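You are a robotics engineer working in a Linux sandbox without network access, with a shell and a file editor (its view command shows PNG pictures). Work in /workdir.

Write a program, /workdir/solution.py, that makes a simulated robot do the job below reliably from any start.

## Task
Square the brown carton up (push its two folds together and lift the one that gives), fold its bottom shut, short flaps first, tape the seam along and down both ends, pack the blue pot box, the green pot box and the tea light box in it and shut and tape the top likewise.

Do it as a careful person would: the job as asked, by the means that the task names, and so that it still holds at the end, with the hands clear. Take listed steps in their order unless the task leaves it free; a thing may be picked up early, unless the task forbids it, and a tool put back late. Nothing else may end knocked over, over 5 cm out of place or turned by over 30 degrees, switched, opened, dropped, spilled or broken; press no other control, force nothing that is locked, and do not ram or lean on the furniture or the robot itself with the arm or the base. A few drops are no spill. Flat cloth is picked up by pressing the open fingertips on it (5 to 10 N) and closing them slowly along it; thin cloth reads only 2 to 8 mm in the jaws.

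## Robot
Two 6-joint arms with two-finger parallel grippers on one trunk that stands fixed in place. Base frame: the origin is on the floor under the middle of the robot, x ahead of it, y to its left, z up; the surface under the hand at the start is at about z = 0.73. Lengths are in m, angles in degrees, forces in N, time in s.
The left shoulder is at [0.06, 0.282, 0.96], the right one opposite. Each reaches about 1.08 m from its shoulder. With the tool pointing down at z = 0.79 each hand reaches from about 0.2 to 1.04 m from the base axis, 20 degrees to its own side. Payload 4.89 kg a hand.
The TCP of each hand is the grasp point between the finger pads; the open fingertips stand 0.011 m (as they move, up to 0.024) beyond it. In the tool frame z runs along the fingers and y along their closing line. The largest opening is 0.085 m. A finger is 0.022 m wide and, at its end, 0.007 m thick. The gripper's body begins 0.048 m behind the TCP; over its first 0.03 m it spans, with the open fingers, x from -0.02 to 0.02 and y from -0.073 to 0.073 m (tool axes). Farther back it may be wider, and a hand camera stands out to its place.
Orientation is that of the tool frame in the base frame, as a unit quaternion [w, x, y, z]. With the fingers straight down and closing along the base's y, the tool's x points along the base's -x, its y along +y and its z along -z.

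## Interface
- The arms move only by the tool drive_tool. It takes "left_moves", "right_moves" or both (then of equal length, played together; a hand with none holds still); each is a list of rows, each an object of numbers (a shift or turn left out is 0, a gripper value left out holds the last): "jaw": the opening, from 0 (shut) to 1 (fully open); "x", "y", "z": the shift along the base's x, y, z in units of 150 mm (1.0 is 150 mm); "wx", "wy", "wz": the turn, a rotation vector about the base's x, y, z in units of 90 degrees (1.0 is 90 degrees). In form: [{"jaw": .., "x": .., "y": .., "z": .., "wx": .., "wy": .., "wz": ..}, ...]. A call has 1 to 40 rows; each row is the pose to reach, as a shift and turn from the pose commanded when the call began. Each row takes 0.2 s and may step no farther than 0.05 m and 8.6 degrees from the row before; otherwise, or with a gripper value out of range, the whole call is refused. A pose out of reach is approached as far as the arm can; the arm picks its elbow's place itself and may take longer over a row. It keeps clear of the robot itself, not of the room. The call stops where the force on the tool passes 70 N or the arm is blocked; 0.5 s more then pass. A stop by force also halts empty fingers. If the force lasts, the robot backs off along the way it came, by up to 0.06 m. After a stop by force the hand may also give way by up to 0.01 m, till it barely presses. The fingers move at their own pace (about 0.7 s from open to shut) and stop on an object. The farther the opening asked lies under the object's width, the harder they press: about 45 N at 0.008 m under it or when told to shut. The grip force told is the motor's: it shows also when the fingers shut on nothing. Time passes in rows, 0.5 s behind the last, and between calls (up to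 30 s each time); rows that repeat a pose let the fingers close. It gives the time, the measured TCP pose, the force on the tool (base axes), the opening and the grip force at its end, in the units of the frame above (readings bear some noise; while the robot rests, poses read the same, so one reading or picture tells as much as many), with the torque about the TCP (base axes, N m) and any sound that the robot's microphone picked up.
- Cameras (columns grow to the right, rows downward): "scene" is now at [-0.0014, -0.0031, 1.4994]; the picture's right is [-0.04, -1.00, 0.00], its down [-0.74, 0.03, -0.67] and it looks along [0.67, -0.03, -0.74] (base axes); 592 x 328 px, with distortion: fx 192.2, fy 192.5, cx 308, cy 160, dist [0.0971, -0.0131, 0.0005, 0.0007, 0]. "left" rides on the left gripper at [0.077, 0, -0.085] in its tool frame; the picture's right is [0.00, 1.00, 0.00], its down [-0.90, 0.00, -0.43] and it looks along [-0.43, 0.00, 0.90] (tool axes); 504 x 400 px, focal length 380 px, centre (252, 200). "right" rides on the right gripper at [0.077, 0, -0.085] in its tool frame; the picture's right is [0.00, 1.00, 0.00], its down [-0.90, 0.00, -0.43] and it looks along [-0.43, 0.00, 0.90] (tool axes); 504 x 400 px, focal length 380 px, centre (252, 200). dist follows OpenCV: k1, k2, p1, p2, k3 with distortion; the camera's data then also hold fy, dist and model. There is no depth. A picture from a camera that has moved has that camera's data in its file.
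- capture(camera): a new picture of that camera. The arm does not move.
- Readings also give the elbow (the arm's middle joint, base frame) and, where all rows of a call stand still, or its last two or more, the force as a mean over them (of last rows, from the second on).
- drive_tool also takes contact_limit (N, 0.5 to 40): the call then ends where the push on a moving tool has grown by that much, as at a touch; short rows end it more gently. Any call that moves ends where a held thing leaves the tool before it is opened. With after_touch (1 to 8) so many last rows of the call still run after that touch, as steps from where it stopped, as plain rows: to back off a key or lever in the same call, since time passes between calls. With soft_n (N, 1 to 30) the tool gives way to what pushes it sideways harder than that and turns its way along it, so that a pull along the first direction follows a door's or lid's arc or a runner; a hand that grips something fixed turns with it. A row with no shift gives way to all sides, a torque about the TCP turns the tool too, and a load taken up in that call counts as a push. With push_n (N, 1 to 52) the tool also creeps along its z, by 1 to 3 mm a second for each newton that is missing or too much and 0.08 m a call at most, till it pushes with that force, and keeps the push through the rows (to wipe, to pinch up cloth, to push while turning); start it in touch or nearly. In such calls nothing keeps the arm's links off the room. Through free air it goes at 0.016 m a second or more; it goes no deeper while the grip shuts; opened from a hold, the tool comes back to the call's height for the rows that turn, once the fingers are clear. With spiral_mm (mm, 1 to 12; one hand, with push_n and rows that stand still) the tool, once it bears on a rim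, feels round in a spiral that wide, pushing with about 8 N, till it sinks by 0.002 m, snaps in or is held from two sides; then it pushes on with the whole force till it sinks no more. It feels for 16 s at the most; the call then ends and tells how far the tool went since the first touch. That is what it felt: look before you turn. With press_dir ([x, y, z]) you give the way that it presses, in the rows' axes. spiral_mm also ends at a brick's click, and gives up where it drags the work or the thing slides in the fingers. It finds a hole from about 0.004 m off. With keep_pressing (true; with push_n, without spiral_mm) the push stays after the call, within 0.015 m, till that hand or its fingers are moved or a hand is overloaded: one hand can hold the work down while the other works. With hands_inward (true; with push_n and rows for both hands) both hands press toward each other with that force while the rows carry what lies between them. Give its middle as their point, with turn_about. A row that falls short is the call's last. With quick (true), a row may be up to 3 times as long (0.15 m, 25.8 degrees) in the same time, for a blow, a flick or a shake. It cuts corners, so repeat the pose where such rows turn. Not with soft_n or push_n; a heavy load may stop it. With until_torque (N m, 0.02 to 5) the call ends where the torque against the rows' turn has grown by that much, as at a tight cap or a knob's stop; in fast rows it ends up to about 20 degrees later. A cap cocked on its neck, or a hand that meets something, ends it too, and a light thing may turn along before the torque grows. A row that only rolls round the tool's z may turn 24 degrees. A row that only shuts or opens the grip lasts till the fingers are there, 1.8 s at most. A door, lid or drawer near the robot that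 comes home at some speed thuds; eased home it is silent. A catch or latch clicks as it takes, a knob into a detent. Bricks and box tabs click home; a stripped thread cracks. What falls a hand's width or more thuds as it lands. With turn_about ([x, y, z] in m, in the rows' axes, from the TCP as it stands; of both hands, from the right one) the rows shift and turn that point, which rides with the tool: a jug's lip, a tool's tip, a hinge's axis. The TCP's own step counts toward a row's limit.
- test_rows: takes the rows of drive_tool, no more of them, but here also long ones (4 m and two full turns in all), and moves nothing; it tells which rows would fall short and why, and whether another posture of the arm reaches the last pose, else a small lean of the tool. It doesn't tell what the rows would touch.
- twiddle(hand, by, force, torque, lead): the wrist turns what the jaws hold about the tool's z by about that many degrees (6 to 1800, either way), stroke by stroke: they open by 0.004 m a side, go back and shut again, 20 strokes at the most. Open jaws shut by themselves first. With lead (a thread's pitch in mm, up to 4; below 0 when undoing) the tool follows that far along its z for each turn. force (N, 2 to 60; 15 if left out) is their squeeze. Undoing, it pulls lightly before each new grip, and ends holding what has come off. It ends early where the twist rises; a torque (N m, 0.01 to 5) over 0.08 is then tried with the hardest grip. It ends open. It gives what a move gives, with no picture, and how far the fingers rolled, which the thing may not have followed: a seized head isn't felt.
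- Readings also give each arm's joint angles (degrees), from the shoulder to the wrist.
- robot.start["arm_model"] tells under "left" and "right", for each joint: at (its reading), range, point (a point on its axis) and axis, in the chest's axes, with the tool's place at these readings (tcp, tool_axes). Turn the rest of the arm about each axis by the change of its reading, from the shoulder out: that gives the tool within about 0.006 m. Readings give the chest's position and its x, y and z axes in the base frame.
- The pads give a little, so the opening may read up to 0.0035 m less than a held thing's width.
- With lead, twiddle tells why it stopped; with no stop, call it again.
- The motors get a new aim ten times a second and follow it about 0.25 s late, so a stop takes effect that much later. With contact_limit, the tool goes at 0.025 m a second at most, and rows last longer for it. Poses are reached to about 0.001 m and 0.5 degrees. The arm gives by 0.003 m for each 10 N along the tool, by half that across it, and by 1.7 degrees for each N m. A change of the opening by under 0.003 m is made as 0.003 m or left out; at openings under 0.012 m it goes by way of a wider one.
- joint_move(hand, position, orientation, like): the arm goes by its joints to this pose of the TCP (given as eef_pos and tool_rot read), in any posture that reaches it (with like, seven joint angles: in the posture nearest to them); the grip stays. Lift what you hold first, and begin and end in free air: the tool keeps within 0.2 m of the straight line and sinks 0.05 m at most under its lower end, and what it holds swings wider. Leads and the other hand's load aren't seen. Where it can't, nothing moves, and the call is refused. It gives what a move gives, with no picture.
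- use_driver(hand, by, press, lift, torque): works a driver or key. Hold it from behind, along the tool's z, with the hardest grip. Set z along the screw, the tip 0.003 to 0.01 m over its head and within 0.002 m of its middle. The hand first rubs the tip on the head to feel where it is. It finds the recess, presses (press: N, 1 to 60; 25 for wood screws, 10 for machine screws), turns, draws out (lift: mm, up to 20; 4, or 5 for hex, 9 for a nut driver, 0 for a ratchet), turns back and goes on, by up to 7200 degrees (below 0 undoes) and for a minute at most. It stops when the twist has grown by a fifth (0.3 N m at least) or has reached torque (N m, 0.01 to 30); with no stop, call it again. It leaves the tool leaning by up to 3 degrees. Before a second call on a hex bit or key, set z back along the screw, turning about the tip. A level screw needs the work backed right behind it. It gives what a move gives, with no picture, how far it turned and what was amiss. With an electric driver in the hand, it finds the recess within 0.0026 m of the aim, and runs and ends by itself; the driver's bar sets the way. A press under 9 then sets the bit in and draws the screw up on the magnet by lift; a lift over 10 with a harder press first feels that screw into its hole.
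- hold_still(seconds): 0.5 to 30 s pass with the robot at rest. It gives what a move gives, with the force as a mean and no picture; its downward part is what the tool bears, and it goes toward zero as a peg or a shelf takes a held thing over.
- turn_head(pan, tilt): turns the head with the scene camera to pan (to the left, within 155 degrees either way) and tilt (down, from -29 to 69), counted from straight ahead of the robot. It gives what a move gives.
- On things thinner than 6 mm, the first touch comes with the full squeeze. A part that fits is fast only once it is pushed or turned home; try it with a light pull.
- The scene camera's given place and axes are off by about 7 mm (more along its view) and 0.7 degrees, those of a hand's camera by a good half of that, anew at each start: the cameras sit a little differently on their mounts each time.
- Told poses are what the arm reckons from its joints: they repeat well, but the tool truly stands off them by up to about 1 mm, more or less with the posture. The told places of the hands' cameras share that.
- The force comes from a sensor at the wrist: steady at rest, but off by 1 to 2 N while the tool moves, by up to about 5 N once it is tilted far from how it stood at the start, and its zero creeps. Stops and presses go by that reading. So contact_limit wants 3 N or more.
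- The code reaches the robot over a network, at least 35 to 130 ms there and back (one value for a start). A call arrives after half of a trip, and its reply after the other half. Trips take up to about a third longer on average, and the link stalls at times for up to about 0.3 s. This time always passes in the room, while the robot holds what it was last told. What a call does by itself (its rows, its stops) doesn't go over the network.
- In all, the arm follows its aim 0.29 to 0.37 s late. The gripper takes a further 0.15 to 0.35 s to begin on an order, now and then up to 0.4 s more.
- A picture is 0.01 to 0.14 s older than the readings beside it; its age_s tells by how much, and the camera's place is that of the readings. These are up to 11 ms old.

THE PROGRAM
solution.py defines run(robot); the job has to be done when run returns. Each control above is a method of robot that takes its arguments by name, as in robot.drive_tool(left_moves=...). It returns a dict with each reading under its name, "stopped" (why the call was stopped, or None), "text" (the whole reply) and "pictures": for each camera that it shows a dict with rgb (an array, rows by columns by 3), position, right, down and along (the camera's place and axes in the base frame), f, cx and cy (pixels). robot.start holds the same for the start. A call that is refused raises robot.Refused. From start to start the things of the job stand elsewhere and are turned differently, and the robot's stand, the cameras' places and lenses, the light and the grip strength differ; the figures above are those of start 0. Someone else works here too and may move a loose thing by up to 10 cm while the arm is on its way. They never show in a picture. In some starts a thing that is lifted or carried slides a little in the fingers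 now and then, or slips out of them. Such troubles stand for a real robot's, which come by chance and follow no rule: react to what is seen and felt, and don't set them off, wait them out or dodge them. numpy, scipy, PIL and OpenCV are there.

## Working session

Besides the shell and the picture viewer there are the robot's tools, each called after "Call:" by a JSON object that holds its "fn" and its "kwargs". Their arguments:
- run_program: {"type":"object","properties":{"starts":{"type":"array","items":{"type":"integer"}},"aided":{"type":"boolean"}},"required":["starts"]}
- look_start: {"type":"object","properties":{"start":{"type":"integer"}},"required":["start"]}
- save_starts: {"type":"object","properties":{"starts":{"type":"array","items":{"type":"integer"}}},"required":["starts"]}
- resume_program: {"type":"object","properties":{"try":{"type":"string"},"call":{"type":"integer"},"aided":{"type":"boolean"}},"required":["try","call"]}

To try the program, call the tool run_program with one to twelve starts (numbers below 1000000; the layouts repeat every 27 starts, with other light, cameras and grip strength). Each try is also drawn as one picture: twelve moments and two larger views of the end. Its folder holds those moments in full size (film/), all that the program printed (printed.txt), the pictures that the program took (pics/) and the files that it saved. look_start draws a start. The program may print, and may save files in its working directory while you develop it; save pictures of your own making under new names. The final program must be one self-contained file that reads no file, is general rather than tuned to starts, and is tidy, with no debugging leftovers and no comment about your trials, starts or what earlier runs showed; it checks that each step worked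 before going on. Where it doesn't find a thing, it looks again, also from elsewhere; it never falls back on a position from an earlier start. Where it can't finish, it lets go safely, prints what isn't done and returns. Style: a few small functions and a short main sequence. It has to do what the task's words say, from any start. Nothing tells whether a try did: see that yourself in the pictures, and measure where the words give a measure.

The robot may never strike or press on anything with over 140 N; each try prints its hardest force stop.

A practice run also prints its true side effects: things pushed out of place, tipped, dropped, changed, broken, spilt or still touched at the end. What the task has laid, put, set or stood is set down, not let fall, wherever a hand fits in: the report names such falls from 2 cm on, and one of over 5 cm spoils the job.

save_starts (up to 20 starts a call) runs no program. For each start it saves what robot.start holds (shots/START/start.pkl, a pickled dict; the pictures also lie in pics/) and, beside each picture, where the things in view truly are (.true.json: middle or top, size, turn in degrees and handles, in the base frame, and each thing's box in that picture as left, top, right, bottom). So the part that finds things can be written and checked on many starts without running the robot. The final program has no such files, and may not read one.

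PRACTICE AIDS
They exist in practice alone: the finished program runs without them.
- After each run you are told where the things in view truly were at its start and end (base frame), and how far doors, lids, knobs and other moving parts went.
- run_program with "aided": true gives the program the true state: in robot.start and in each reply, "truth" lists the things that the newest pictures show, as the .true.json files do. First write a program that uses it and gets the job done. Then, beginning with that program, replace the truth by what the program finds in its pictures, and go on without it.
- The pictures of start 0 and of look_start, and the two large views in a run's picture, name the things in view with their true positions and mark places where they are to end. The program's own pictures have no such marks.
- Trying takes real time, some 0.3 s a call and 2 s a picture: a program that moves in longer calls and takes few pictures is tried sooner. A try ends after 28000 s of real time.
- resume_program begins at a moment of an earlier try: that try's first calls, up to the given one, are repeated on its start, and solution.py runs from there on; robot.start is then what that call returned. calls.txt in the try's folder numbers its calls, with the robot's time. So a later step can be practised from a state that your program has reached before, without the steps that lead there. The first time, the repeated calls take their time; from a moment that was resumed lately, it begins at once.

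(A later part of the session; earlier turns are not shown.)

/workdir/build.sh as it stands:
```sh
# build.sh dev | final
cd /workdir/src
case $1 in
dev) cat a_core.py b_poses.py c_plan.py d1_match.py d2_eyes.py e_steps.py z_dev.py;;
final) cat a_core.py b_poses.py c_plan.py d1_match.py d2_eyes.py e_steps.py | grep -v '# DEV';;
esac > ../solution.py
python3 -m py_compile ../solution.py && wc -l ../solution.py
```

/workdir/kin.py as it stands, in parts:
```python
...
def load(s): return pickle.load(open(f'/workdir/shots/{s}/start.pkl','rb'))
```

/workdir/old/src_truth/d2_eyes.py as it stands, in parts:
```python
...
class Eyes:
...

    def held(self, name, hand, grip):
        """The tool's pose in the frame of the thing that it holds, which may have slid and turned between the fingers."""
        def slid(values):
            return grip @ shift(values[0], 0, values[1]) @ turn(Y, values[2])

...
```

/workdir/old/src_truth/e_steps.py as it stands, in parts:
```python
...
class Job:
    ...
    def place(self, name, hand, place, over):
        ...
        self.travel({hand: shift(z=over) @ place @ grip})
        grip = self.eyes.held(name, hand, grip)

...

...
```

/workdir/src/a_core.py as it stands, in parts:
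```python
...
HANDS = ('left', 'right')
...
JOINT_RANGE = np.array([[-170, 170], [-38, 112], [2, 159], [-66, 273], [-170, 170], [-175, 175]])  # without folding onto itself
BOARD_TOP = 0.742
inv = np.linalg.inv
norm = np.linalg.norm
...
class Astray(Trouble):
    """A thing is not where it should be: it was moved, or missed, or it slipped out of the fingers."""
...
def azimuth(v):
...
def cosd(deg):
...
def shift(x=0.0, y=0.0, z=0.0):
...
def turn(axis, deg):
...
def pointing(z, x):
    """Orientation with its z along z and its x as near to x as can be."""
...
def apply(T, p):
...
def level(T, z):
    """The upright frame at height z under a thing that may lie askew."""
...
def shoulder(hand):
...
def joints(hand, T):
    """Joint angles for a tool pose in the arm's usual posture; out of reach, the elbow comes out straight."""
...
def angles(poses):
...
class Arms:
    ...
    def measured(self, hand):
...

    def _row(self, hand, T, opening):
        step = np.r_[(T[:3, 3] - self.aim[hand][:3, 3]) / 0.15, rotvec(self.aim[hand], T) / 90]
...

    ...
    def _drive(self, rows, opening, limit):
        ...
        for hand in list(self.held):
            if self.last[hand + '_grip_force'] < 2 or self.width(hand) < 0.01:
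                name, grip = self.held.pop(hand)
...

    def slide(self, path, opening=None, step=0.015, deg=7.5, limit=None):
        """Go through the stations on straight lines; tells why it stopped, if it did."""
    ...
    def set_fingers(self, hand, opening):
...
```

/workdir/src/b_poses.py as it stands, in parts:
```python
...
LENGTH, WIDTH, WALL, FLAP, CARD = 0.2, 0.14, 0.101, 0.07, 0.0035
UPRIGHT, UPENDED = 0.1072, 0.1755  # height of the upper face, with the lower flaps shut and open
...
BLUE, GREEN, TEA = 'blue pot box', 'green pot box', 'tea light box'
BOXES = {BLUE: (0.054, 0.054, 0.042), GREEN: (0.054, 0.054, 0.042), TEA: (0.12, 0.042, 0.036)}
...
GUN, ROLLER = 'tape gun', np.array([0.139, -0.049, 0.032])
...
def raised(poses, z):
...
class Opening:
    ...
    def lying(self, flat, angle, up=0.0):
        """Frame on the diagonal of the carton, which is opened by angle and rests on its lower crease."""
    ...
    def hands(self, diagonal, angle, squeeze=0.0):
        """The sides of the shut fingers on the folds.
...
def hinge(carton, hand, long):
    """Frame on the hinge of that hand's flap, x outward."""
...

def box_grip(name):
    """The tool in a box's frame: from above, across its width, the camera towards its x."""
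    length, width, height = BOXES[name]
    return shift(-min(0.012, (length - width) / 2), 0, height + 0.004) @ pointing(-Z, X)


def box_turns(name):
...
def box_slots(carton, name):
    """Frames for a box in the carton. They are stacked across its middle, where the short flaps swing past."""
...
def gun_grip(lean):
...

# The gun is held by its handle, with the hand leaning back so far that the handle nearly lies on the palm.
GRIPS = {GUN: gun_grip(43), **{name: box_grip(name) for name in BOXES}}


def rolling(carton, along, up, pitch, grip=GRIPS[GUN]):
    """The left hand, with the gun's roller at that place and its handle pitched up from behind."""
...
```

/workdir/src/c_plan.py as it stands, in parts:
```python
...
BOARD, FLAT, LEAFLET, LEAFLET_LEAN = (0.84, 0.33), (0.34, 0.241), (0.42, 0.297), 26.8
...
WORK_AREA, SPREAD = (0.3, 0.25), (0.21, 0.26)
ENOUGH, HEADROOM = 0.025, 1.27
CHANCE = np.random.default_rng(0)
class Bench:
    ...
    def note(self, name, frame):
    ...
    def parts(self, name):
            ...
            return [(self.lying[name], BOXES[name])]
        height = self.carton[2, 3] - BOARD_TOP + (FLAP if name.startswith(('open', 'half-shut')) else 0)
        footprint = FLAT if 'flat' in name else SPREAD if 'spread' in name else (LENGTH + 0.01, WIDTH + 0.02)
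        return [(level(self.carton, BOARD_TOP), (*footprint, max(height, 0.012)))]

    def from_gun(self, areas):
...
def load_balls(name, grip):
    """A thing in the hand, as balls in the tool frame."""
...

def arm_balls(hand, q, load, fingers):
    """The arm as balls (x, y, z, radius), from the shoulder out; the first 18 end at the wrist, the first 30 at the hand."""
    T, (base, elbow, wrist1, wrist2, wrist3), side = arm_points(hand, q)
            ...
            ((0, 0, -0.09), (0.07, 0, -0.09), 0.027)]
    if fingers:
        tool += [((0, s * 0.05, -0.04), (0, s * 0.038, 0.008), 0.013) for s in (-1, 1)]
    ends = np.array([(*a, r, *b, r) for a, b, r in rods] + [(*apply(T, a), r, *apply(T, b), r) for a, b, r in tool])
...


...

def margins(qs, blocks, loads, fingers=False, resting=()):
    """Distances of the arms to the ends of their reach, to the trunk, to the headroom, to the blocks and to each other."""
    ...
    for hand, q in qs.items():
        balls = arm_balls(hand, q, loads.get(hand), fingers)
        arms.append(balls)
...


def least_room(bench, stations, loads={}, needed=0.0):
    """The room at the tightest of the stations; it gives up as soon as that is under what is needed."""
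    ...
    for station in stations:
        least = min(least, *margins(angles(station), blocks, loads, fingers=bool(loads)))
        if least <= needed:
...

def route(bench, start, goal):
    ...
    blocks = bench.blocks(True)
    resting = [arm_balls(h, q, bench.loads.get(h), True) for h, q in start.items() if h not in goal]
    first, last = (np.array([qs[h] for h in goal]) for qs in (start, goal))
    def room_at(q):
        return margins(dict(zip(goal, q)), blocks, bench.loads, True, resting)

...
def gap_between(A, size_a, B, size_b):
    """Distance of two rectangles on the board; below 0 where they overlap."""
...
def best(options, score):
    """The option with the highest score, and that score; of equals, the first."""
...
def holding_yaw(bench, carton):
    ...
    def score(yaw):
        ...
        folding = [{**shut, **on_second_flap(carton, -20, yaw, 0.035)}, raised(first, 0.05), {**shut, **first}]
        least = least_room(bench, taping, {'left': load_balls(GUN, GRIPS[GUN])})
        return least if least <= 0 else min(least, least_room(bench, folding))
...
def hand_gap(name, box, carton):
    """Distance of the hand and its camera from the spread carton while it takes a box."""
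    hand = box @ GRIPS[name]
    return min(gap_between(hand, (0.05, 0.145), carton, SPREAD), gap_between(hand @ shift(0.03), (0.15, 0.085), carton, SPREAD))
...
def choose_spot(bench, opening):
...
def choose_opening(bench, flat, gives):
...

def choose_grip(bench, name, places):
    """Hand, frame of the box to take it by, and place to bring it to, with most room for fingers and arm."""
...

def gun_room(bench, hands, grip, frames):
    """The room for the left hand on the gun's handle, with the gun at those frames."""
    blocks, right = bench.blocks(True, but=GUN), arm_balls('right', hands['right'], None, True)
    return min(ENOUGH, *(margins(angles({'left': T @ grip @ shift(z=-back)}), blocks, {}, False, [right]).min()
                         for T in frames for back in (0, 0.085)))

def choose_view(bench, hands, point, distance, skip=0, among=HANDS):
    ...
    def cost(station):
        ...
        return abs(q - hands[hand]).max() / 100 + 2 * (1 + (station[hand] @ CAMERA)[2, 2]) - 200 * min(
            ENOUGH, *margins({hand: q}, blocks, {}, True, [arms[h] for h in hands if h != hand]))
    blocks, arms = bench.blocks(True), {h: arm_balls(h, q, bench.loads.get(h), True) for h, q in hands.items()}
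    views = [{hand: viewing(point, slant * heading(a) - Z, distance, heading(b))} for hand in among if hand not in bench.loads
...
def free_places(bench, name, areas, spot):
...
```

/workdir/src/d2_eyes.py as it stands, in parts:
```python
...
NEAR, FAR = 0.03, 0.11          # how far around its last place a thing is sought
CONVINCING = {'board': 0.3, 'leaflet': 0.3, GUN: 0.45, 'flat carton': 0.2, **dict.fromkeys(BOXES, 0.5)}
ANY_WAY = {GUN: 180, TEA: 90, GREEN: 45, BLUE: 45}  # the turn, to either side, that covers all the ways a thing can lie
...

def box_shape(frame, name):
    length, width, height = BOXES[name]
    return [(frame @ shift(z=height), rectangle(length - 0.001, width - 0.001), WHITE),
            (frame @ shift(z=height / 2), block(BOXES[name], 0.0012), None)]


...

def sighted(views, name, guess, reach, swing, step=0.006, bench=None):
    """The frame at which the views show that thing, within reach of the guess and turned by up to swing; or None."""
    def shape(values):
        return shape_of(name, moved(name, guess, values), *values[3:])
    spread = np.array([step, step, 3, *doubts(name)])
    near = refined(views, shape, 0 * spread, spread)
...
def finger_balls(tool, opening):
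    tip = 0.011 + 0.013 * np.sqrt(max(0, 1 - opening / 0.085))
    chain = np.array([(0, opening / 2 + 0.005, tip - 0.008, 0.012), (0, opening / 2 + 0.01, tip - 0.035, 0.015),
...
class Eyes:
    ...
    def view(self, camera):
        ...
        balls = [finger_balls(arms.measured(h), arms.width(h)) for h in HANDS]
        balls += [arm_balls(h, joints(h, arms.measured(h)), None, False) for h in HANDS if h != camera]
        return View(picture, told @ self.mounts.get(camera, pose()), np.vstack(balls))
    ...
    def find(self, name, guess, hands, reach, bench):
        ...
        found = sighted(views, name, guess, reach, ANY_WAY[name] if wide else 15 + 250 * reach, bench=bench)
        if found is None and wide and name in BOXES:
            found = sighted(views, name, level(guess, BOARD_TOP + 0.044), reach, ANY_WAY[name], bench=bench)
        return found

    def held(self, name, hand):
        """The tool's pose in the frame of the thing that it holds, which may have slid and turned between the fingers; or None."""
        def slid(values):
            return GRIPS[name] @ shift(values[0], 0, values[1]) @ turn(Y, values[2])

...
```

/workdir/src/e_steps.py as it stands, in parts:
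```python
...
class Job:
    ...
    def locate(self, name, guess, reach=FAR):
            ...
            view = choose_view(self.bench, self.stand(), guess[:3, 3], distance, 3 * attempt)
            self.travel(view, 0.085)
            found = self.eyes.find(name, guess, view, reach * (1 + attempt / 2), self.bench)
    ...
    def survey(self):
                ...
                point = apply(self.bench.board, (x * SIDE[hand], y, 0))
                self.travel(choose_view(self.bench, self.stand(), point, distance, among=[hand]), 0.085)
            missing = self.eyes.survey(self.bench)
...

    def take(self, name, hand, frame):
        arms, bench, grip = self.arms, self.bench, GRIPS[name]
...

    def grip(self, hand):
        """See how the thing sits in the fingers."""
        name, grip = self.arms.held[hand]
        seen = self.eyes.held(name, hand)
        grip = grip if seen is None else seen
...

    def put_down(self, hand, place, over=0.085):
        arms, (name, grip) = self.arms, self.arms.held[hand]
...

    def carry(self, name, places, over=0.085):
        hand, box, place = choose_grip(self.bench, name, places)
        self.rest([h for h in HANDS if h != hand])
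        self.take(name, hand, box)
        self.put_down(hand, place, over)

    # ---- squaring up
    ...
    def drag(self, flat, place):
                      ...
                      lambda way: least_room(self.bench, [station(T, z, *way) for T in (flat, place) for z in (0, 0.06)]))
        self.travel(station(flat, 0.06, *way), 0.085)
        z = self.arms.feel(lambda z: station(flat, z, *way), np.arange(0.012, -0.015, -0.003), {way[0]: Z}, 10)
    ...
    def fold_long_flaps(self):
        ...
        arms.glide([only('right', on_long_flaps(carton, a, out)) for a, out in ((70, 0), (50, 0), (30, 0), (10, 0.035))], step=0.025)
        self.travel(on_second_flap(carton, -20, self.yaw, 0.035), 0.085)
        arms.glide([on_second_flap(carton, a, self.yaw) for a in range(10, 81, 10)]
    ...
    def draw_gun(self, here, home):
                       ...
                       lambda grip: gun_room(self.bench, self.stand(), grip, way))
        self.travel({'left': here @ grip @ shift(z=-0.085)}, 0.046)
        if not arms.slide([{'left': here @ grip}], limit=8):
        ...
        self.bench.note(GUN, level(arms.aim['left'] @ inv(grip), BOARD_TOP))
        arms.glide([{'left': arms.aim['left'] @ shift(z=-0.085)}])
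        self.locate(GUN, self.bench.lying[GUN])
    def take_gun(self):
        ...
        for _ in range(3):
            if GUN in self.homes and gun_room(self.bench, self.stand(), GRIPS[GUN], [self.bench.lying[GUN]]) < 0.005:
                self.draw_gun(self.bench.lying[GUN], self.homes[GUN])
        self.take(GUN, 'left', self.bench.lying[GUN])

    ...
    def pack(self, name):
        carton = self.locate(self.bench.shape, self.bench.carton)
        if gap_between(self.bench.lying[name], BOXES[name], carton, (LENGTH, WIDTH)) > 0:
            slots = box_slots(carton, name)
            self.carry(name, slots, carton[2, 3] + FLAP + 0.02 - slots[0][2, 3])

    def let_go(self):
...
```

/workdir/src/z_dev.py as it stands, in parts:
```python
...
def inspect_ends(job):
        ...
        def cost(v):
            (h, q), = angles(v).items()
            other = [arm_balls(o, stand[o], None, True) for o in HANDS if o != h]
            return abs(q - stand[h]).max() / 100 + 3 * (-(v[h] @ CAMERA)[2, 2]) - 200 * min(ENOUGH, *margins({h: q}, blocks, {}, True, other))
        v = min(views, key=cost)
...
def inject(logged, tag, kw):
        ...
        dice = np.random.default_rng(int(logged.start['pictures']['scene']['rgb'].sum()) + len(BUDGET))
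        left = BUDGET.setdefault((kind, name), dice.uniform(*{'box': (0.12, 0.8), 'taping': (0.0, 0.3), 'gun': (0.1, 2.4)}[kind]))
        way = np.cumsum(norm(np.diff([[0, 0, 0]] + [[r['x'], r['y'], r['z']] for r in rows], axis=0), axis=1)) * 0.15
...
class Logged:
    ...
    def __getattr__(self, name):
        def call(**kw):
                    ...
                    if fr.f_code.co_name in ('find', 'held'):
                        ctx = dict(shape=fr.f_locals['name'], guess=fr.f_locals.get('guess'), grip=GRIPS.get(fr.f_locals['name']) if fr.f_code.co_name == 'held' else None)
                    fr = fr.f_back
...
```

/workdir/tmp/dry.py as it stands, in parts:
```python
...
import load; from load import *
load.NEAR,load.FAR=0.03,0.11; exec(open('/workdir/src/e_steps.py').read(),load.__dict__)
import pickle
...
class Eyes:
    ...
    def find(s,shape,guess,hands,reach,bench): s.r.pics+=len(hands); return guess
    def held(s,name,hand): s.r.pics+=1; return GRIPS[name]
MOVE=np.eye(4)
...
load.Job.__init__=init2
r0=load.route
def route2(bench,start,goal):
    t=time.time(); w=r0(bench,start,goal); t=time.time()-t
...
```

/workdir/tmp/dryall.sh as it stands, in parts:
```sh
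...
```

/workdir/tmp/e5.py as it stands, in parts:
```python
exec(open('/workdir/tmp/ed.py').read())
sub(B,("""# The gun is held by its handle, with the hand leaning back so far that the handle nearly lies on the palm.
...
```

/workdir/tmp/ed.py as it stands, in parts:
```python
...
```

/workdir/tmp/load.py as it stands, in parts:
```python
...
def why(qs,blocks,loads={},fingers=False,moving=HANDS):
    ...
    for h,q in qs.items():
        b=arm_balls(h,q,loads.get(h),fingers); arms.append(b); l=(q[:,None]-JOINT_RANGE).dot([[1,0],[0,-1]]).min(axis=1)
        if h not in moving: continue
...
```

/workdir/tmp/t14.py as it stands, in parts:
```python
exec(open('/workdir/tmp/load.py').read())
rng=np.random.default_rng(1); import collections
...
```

```bash
cd /workdir; cp -r src old/src_056; cat > tmp/e6.py <<'E'
exec(open('/workdir/tmp/ed.py').read())
sub(B,("""def box_grip(name):
    \"\"\"The tool in a box's frame: from above, across its width, the camera towards its x.\"\"\"
    length, width, height = BOXES[name]
    return shift(-min(0.012, (length - width) / 2), 0, height + 0.004) @ pointing(-Z, X)
""","""def box_grip(name, lean):
    \"\"\"The tool in a box's frame: from above, across its width, the camera towards its x.\"\"\"
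    length, width, height = BOXES[name]
    return shift(-min(0.012, (length - width) / 2), 0, height - 0.012) @ turn(Y, -lean) @ pointing(-Z, X) @ shift(z=-0.016)
"""),
("""# The gun is held by its handle, with the hand leaning back so far that the handle nearly lies on the palm.
GRIPS = {GUN: gun_grip(43), **{name: box_grip(name) for name in BOXES}}


def rolling(carton, along, up, pitch, grip=GRIPS[GUN]):""","""GUN_GRIP = gun_grip(43)  # the hand leans back so far that the handle nearly lies on the palm


def rolling(carton, along, up, pitch, grip=GUN_GRIP):"""))
sub(C,("""        height = self.carton[2, 3] - BOARD_TOP + (FLAP if name.startswith(('open', 'half-shut')) else 0)
        footprint = FLAT if 'flat' in name else SPREAD if 'spread' in name else (LENGTH + 0.01, WIDTH + 0.02)
        return [(level(self.carton, BOARD_TOP), (*footprint, max(height, 0.012)))]
""","""        if 'spread' in name:
            ends, sides = ([hinge(self.carton, h, long) @ shift(CARD / 2) for h in HANDS] for long in (False, True))
            return ([(T @ shift(z=-WALL), (0.008, WIDTH, WALL + FLAP)) for T in ends] + [(T @ turn(Y, 48), (0.012, LENGTH, FLAP)) for T in sides]
                    + [(T @ shift(z=-WALL), (0.008, LENGTH, WALL)) for T in sides])
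        height = self.carton[2, 3] - BOARD_TOP + (FLAP if name.startswith(('open', 'half-shut')) else 0)
        footprint = FLAT if 'flat' in name else (LENGTH + 0.01, WIDTH + 0.02)
        return [(level(self.carton, BOARD_TOP), (*footprint, max(height, 0.012)))]
"""),
("ENOUGH, HEADROOM = 0.025, 1.27","ENOUGH, HEADROOM, LIFT = 0.025, 1.27, 0.085"),
("""def arm_balls(hand, q, load, fingers):
    \"\"\"The arm as balls (x, y, z, radius), from the shoulder out; the first 18 end at the wrist, the first 30 at the hand.\"\"\"""",
"""def arm_balls(hand, q, load=None, opening=OPEN):
    \"\"\"The arm as balls (x, y, z, radius), from the shoulder out; the first 18 end at the wrist, the first 30 at the hand.

    Without an opening, the fingers are left out.\"\"\""""),
("""    if fingers:
        tool += [((0, s * 0.05, -0.04), (0, s * 0.038, 0.008), 0.013) for s in (-1, 1)]""",
"""    if opening:
        tool += [((0, s * 0.05, -0.04), (0, s * (opening / 2 - 0.0045), 0.008), 0.013) for s in (-1, 1)]"""),
("def margins(qs, blocks, loads, fingers=False, resting=()):","def margins(qs, blocks, loads, opening, resting=()):"),
("balls = arm_balls(hand, q, loads.get(hand), fingers)","balls = arm_balls(hand, q, loads.get(hand), opening)"),
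("blocks, loads, fingers=bool(loads))","blocks, loads, OPEN if loads else None)"),
("resting = [arm_balls(h, q, bench.loads.get(h), True) for","resting = [arm_balls(h, q, bench.loads.get(h)) for"),
("blocks, bench.loads, True, resting)","blocks, bench.loads, OPEN, resting)"),
("load_balls(GUN, GRIPS[GUN])","load_balls(GUN, GUN_GRIP)"),
("    hand = box @ GRIPS[name]","    hand = box @ box_grip(name, 0)"),
("arm_balls('right', hands['right'], None, True)","arm_balls('right', hands['right'])"),
("blocks, {}, False, [right]).min()\n                         for T in frames for back in (0, 0.085)))","blocks, {}, None, [right]).min()\n                         for T in frames for back in (0, LIFT)))"),
("blocks, {}, True, [arms[h]","blocks, {}, OPEN, [arms[h]"),
("{h: arm_balls(h, q, bench.loads.get(h), True) for h, q in hands.items()}","{h: arm_balls(h, q, bench.loads.get(h)) for h, q in hands.items()}"))
cut(C,"def choose_grip(","def gun_room(",'''def choose_grip(bench, name, places, leans, lift, over):
    """Hand, grip, frame of the box to take it by and place to bring it to, with most room for arm and fingers; and that room."""
    blocks, here, options = bench.blocks(True, but=name), bench.lying[name], []

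    def room(hand, tools):
        stations = [{hand: tool} for tool in tools]
        beside = min(margins(angles(station), blocks, {}, BOXES[name][1] + 0.024).min() for station in stations)
        return min(least_room(bench, stations), 0.012 + beside)
    for hand, lean in itertools.product(HANDS, leans):
        grip = box_grip(name, lean)
        box, taking = best([here @ turned for turned in box_turns(name)],
                           lambda T: room(hand, [T @ grip @ shift(z=-back) for back in (0, 0.04, lift)]))
        place, putting = best(places, lambda T: room(hand, [shift(z=z) @ T @ grip for z in (0, 0.04, over)]))
        score = min(taking, putting) + 0.2 * taking - 0.0002 * abs(lean) - 0.001 * norm(shoulder(hand) - here[:3, 3])
        options.append((score, (hand, grip, box, place), min(taking, putting)))
    return max(options, key=lambda option: option[0])[1:]


''')
sub(A,("BOARD_TOP = 0.742\n","BOARD_TOP, OPEN = 0.742, 0.085\n"),("opening / 0.085","opening / OPEN"))
sub(D2,("**dict.fromkeys(BOXES, 0.5)}","**dict.fromkeys(BOXES, 0.57)}"),
("""def box_shape(frame, name):
    length, width, height = BOXES[name]
    return [(frame @ shift(z=height), rectangle(length - 0.001, width - 0.001), WHITE),
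            (frame @ shift(z=height / 2), block(BOXES[name], 0.0012), None)]
""","""def box_shape(frame, name, toppled=False):
    \"\"\"A box on its side has the frame of an upright one whose lid would be in the place of its upper face.\"\"\"
    top = frame @ shift(z=BOXES[name][2])
    length, width, height = np.array(BOXES[name])[[0, 2, 1] if toppled else [0, 1, 2]]
    return [(top, rectangle(length - 0.001, width - 0.001), None if toppled else WHITE),
            (top @ shift(z=-height / 2), block((length, width, height), 0.0012), None)]
"""),
("def sighted(views, name, guess, reach, swing, step=0.006, bench=None):","def sighted(views, name, guess, reach, swing, step=0.006, bench=None, toppled=False):"),
("        return shape_of(name, moved(name, guess, values), *values[3:])\n","        frame = moved(name, guess, values)\n        return box_shape(frame, name, True) if toppled else shape_of(name, frame, *values[3:])\n"),
("1 - opening / 0.085","1 - opening / OPEN"),
("joints(h, arms.measured(h)), None, False)","joints(h, arms.measured(h)), opening=None)"),
("""A box that is sought far and wide may lie on another.\"\"\"""","""A box may have fallen on its side, or onto another.\"\"\""""),
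("""        if found is None and wide and name in BOXES:
            found = sighted(views, name, level(guess, BOARD_TOP + 0.044), reach, ANY_WAY[name], bench=bench)
        return found
""","""        if found is not None or name not in BOXES:
            return found
        found = sighted(views, name, guess, reach, 90, bench=bench, toppled=True)
        if found is not None:
            return max((found @ turned for turned in box_turns(name)), key=lambda T: T[:3, 0] @ guess[:3, 0])
        return sighted(views, name, level(guess, BOARD_TOP + 0.044), reach, ANY_WAY[name], bench=bench) if wide else None
"""),
("    def held(self, name, hand):","    def held(self, name, hand, grip):"),
("return GRIPS[name] @ shift(values[0], 0, values[1])","return grip @ shift(values[0], 0, values[1])"))
cut(E,"    def take(self","    def grip(self",'''    def pinch(self, name, hand):
        """Close on the gun's handle with all force, or lightly on a box, which may lie on its side; tells whether it is held."""
        for width, squeeze in [(0.022, 0.022)] if name == GUN else [(width, 0.004) for width in BOXES[name][1:]]:
            self.arms.set_fingers(hand, width - squeeze)
            if self.arms.gripping(hand):
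                return abs(self.arms.width(hand) - width) < 0.007
        return False

    def take(self, name, hand, frame, grip, lift=LIFT):
        arms, bench, opening = self.arms, self.bench, 0.046 if name == GUN else BOXES[name][1] + 0.024

        def station(frame, back):
            return {hand: frame @ grip @ shift(z=-back)}
        self.travel(station(frame, lift), opening)
        seen = self.confirm(name, frame, [hand])
        askew = seen[2, 2] < cosd(8) and least_room(bench, [station(seen, 0), station(seen, lift)]) > 0.005
        frame = seen if askew else level(seen, seen[2, 3])
        if arms.slide([station(frame, lift - 0.015), station(frame, 0)], limit=8) or not self.pinch(name, hand):
            arms.set_fingers(hand, opening)
            arms.glide([station(frame, lift)])
            raise Astray(name, frame)
        del bench.lying[name]
        self.homes.setdefault(name, level(frame, frame[2, 3]))
        arms.held[hand] = name, grip
        arms.glide([raised(station(frame, 0), lift) if name == GUN else station(frame, lift)])
        self.grip(hand)

''')
sub(A,("""    def _row(self""","""    def gripping(self, hand):
        return self.last[hand + '_grip_force'] > 2 and self.width(hand) > 0.01

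    def _row(self"""),
("if self.last[hand + '_grip_force'] < 2 or self.width(hand) < 0.01:","if not self.gripping(hand):"))
sub(E,("self.eyes.held(name, hand)","self.eyes.held(name, hand, grip)"),
("def put_down(self, hand, place, over=0.085):","def put_down(self, hand, place, over=LIFT):"),
("""    def carry(self, name, places, over=0.085):
        hand, box, place = choose_grip(self.bench, name, places)
        self.rest([h for h in HANDS if h != hand])
        self.take(name, hand, box)
        self.put_down(hand, place, over)
""","""    def carry(self, name, places, leans=(0, 25, -25, 50, -50), lift=LIFT, over=LIFT):
        (hand, grip, box, place), _ = choose_grip(self.bench, name, places, leans, lift, over)
        self.rest([h for h in HANDS if h != hand])
        self.take(name, hand, box, grip, lift)
        self.put_down(hand, place, over)
"""),
("self.stand(), GRIPS[GUN], [self.bench.lying[GUN]])","self.stand(), GUN_GRIP, [self.bench.lying[GUN]])"),
("self.take(GUN, 'left', self.bench.lying[GUN])","self.take(GUN, 'left', self.bench.lying[GUN], GUN_GRIP)"),
("here @ grip @ shift(z=-0.085)","here @ grip @ shift(z=-LIFT)"),("arms.aim['left'] @ shift(z=-0.085)","arms.aim['left'] @ shift(z=-LIFT)"),
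("""        carton = self.locate(self.bench.shape, self.bench.carton)
        if gap_between(self.bench.lying[name], BOXES[name], carton, (LENGTH, WIDTH)) > 0:
            slots = box_slots(carton, name)
            self.carry(name, slots, carton[2, 3] + FLAP + 0.02 - slots[0][2, 3])
""","""        \"\"\"A box that the upright hand cannot get at is first moved to a free place, unless it has fallen into the carton.\"\"\"
        bench = self.bench
        carton = self.locate(bench.shape, bench.carton)
        slots, inside = box_slots(carton, name), gap_between(bench.lying[name], (0, 0), carton, (LENGTH, WIDTH)) < 0
        over = carton[2, 3] + FLAP + 0.02 - slots[0][2, 3]
        straight_in = name, slots, [0], over if inside else LIFT, over
        if choose_grip(bench, *straight_in)[1] < 0.006:
            if inside:
                return
            self.carry(name, free_places(bench, name, [], carton))
        self.carry(*straight_in)
"""))
s=open('/workdir/src/e_steps.py').read(); import re
print(re.findall(r'.*0\.085.*',s))
s=s.replace("view, 0.085)","view, OPEN)").replace("among=[hand]), 0.085)","among=[hand]), OPEN)").replace("*way), 0.085)","*way), OPEN)").replace("0.035), 0.085)","0.035), OPEN)")
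open('/workdir/src/e_steps.py','w').write(s)
sub(ZD,("arm_balls(o, stand[o], None, True)","arm_balls(o, stand[o])"),("blocks, {}, True, other)","blocks, {}, OPEN, other)"),
("grip=GRIPS.get(fr.f_locals['name']) if fr.f_code.co_name == 'held' else None","grip=fr.f_locals.get('grip')"))
sub('/workdir/tmp/load.py',("b=arm_balls(h,q,loads.get(h),fingers)","b=arm_balls(h,q,loads.get(h),OPEN if fingers else None)"))
sub('/workdir/tmp/dry.py',("def held(s,name,hand): s.r.pics+=1; return GRIPS[name]","def held(s,name,hand,grip): s.r.pics+=1; return grip"),
("r0=load.route\n","""cg=load.choose_grip
def cg2(bench,name,places,leans,lift,over):
    o,r=cg(bench,name,places,leans,lift,over); lean=np.degrees(np.arccos(min(1,-o[1][2,2])))
    if r<0.012 or lean>1: print('      grip',name,len(leans),o[0],'lean %.0f room %.3f'%(lean,r))
    return o,r
load.choose_grip=cg2
r0=load.route
"""))
E
python3 tmp/e6.py; grep -n "GRIPS\|0\.085" src/[a-e]*.py | grep -v d_truth | cut -c1-150; export OMP_NUM_THREADS=1 OPENBLAS_NUM_THREADS=1; time bash tmp/dryall.sh | grep -v load-knuckle | cut -c1-170
```

```text
['            self.travel(view, 0.085)', '                self.travel(choose_view(self.bench, self.stand(), point, distance, among=[hand]), 0.085)', '        self.travel(station(flat, 0.06, *way), 0.085)', '        self.travel(on_second_flap(carton, -20, self.yaw, 0.035), 0.085)', '            up = self.roll_on_top(up, (-0.01, 73), (0.02, 82), (0.045, 93), (0.065, 106), (0.085, 120))']
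src/a_core.py:13:BOARD_TOP, OPEN = 0.742, 0.085
src/b_poses.py:12:CAMERA = pose((0.077, 0, -0.085)) @ pointing((-0.43, 0, 0.9), X)
src/c_plan.py:13:ENOUGH, HEADROOM, LIFT = 0.025, 1.27, 0.085
src/c_plan.py:199:        taping += [{**rolling(carton, *place), **second} for place in ((0.124, -DOWN_THE_END, 145), (0.085, 0.011, 120), (0.16, 0.03
src/c_plan.py:238:    return min(gap_between(hand, (0.05, 0.145), carton, SPREAD), gap_between(hand @ shift(0.03), (0.15, 0.085), carton, SPREAD))
src/e_steps.py:357:            up = self.roll_on_top(up, (-0.01, 73), (0.02, 82), (0.045, 93), (0.065, 106), (0.085, 120))
      grip tea light box 5 right lean 25 room 0.015
start 0 calls 382 pics 59 sim 752 s cpu 16 
start 1 calls 381 pics 59 sim 742 s cpu 18 
start 2 calls 333 pics 50 sim 655 s cpu 14 
start 3 calls 312 pics 46 sim 614 s cpu 11 
      grip tea light box 5 right lean 25 room 0.025
start 4 calls 330 pics 50 sim 653 s cpu 10 
start 5 calls 311 pics 46 sim 616 s cpu 10 
start 6 calls 333 pics 50 sim 662 s cpu 18 
start 7 calls 312 pics 46 sim 612 s cpu 16 
start 8 calls 312 pics 46 sim 617 s cpu 11 
start 9 calls 352 pics 54 sim 684 s cpu 13 
start 10 calls 351 pics 54 sim 682 s cpu 14 
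start 11 calls 370 pics 58 sim 729 s cpu 17 
start 12 calls 352 pics 54 sim 689 s cpu 15 
start 13 calls 312 pics 46 sim 613 s cpu 10 
start 14 calls 312 pics 46 sim 615 s cpu 10 
start 15 calls 312 pics 46 sim 617 s cpu 9 
start 16 calls 332 pics 50 sim 655 s cpu 12 
start 17 calls 332 pics 50 sim 649 s cpu 16 
start 18 calls 314 pics 46 sim 620 s cpu 10 
start 19 calls 354 pics 54 sim 694 s cpu 12 
start 20 calls 335 pics 50 sim 663 s cpu 11 
start 21 calls 352 pics 54 sim 681 s cpu 11 
start 22 calls 332 pics 50 sim 649 s cpu 13 
start 23 calls 332 pics 50 sim 650 s cpu 12 
start 24 calls 313 pics 46 sim 622 s cpu 11 
start 25 calls 319 pics 47 sim 629 s cpu 10 
start 26 calls 333 pics 50 sim 663 s cpu 15 
real	3m14.298s
user	5m42.625s
sys	0m0.292s
```

```bash
cd /workdir; export OMP_NUM_THREADS=1 OPENBLAS_NUM_THREADS=1; cat > tmp/t15.py <<'E'
exec(open('/workdir/tmp/load.py').read())
rng=np.random.default_rng(2); import collections
tot=collections.defaultdict(collections.Counter); LE=(0,25,-25,50,-50)
for s in (0,1,4,10,17):
    b=bench_of(s); flat=b.carton if b.carton[:3,0]@b.board[:3,0]>0 else b.carton@turn(Z,180)
    place,op=choose_opening(b,flat,1); spot=choose_spot(b,op); c=spot@shift(z=UPRIGHT); b.note('open carton spread',c)
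    gun=b.lying[GUN]; out=[]
    for k in range(45):
        name=(BLUE,TEA)[k%2]; kind=('near','any','inside')[k%3]
        while True:
            if kind=='any': T=b.board@shift(rng.uniform(-0.42,0.2),rng.uniform(-0.22,0.18))
            else: T=spot@shift(*rng.uniform(-0.22,0.22,2))
            T=T@turn(Z,rng.uniform(0,360)); g=gap_between(T,BOXES[name],spot,(LENGTH+0.007,WIDTH+0.007)); L=inv(spot)@T
            ins=(abs(L[:2,3])+abs(L[:2,:2])@np.array(BOXES[name][:2])/2<[0.1,0.07]).all()
            p=apply(inv(b.board),T[:3,3])
            if (kind=='inside' and ins or kind=='near' and 0<g<0.06 or kind=='any' and g>0.06) and -0.22<p[1]<0.18 and p[0]>-0.45 and gap_between(T,BOXES[name],gun,(0.3,0.12))>0.02: break
        if kind=='inside': T=shift(z=0.004+(0.042 if name==TEA else 0))@T
        b.lying={GUN:gun,name:T}; slots=box_slots(c,name); over=c[2,3]+FLAP+0.02-slots[0][2,3]
        r=choose_grip(b,name,slots,[0],over if kind=='inside' else LIFT,over)[1]
        if r>=0.006: tot[kind,name[:3]]['direct']+=1; continue
        if kind=='inside': tot[kind,name[:3]]['no']+=1; continue
        o,r=choose_grip(b,name,free_places(b,name,[],c),LE,LIFT,LIFT)
        tot[kind,name[:3]]['lean' if r>0.006 else 'no']+=1
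        if r<=0.006: out.append('%s %s %s %.0f r%.3f;'%(kind,name[:3],L[:2,3].round(2),azimuth(L[:3,0]),r))
    print(s,*out[:5])
for k,v in tot.items(): print(k,dict(v))
E
time python3 tmp/t15.py; grep -h "take>set_fingers" runs/04[5-9]_*/log.txt runs/05[36]_*/log.txt | grep carry | sed 's/.* w/w/' | sort | uniq -c | awk '{print $3}' | sort | uniq -c | tr '\n' ' '
```

```text
0 near tea [0.14 0.02] -75 r-0.006;
1
4 near tea [-0.03  0.13] -172 r-0.004;
10
17
('near', 'blu') {'direct': 26, 'lean': 14}
('any', 'tea') {'direct': 38, 'lean': 2}
('inside', 'blu') {'direct': 27, 'no': 13}
('near', 'tea') {'no': 2, 'lean': 11, 'direct': 22}
('any', 'blu') {'lean': 4, 'direct': 31}
('inside', 'tea') {'no': 12, 'direct': 23}
      7 g0       1 g1      10 g10      10 g11       7 g12       7 g13       8 g14       5 g15       9 g16       5 g17       4 g18       1 g19       1 g20       1 g21       4 g6       6 g7       5 g8       9 g9 
real	0m43.579s
user	0m43.436s
sys	0m0.055s
```

```bash
cd /workdir; grep -H -A1 "take>set_fingers.* g1 " runs/04[5-9]_*/log.txt runs/05[36]_*/log.txt | cut -c1-170; sed -i "s/'box': (0.12, 0.8)/'box': (0.08, 0.55)/" src/z_dev.py; bash build.sh dev; echo "INJECT=('box',)" >> solution.py
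```

```text
runs/053_start143/log.txt:211 t478 pack>carry>take>set_fingers x6 R p[ 0.331 -0.094  0.797] F[ 0.  -0.7  2.9] w0.0788 g1  
runs/053_start143/log.txt-212 t480 pack>carry>take x5 R p[ 0.331 -0.096  0.869] F[-0.5 -0.5 -0.4] w0.0784 g0  
1749 ../solution.py
```

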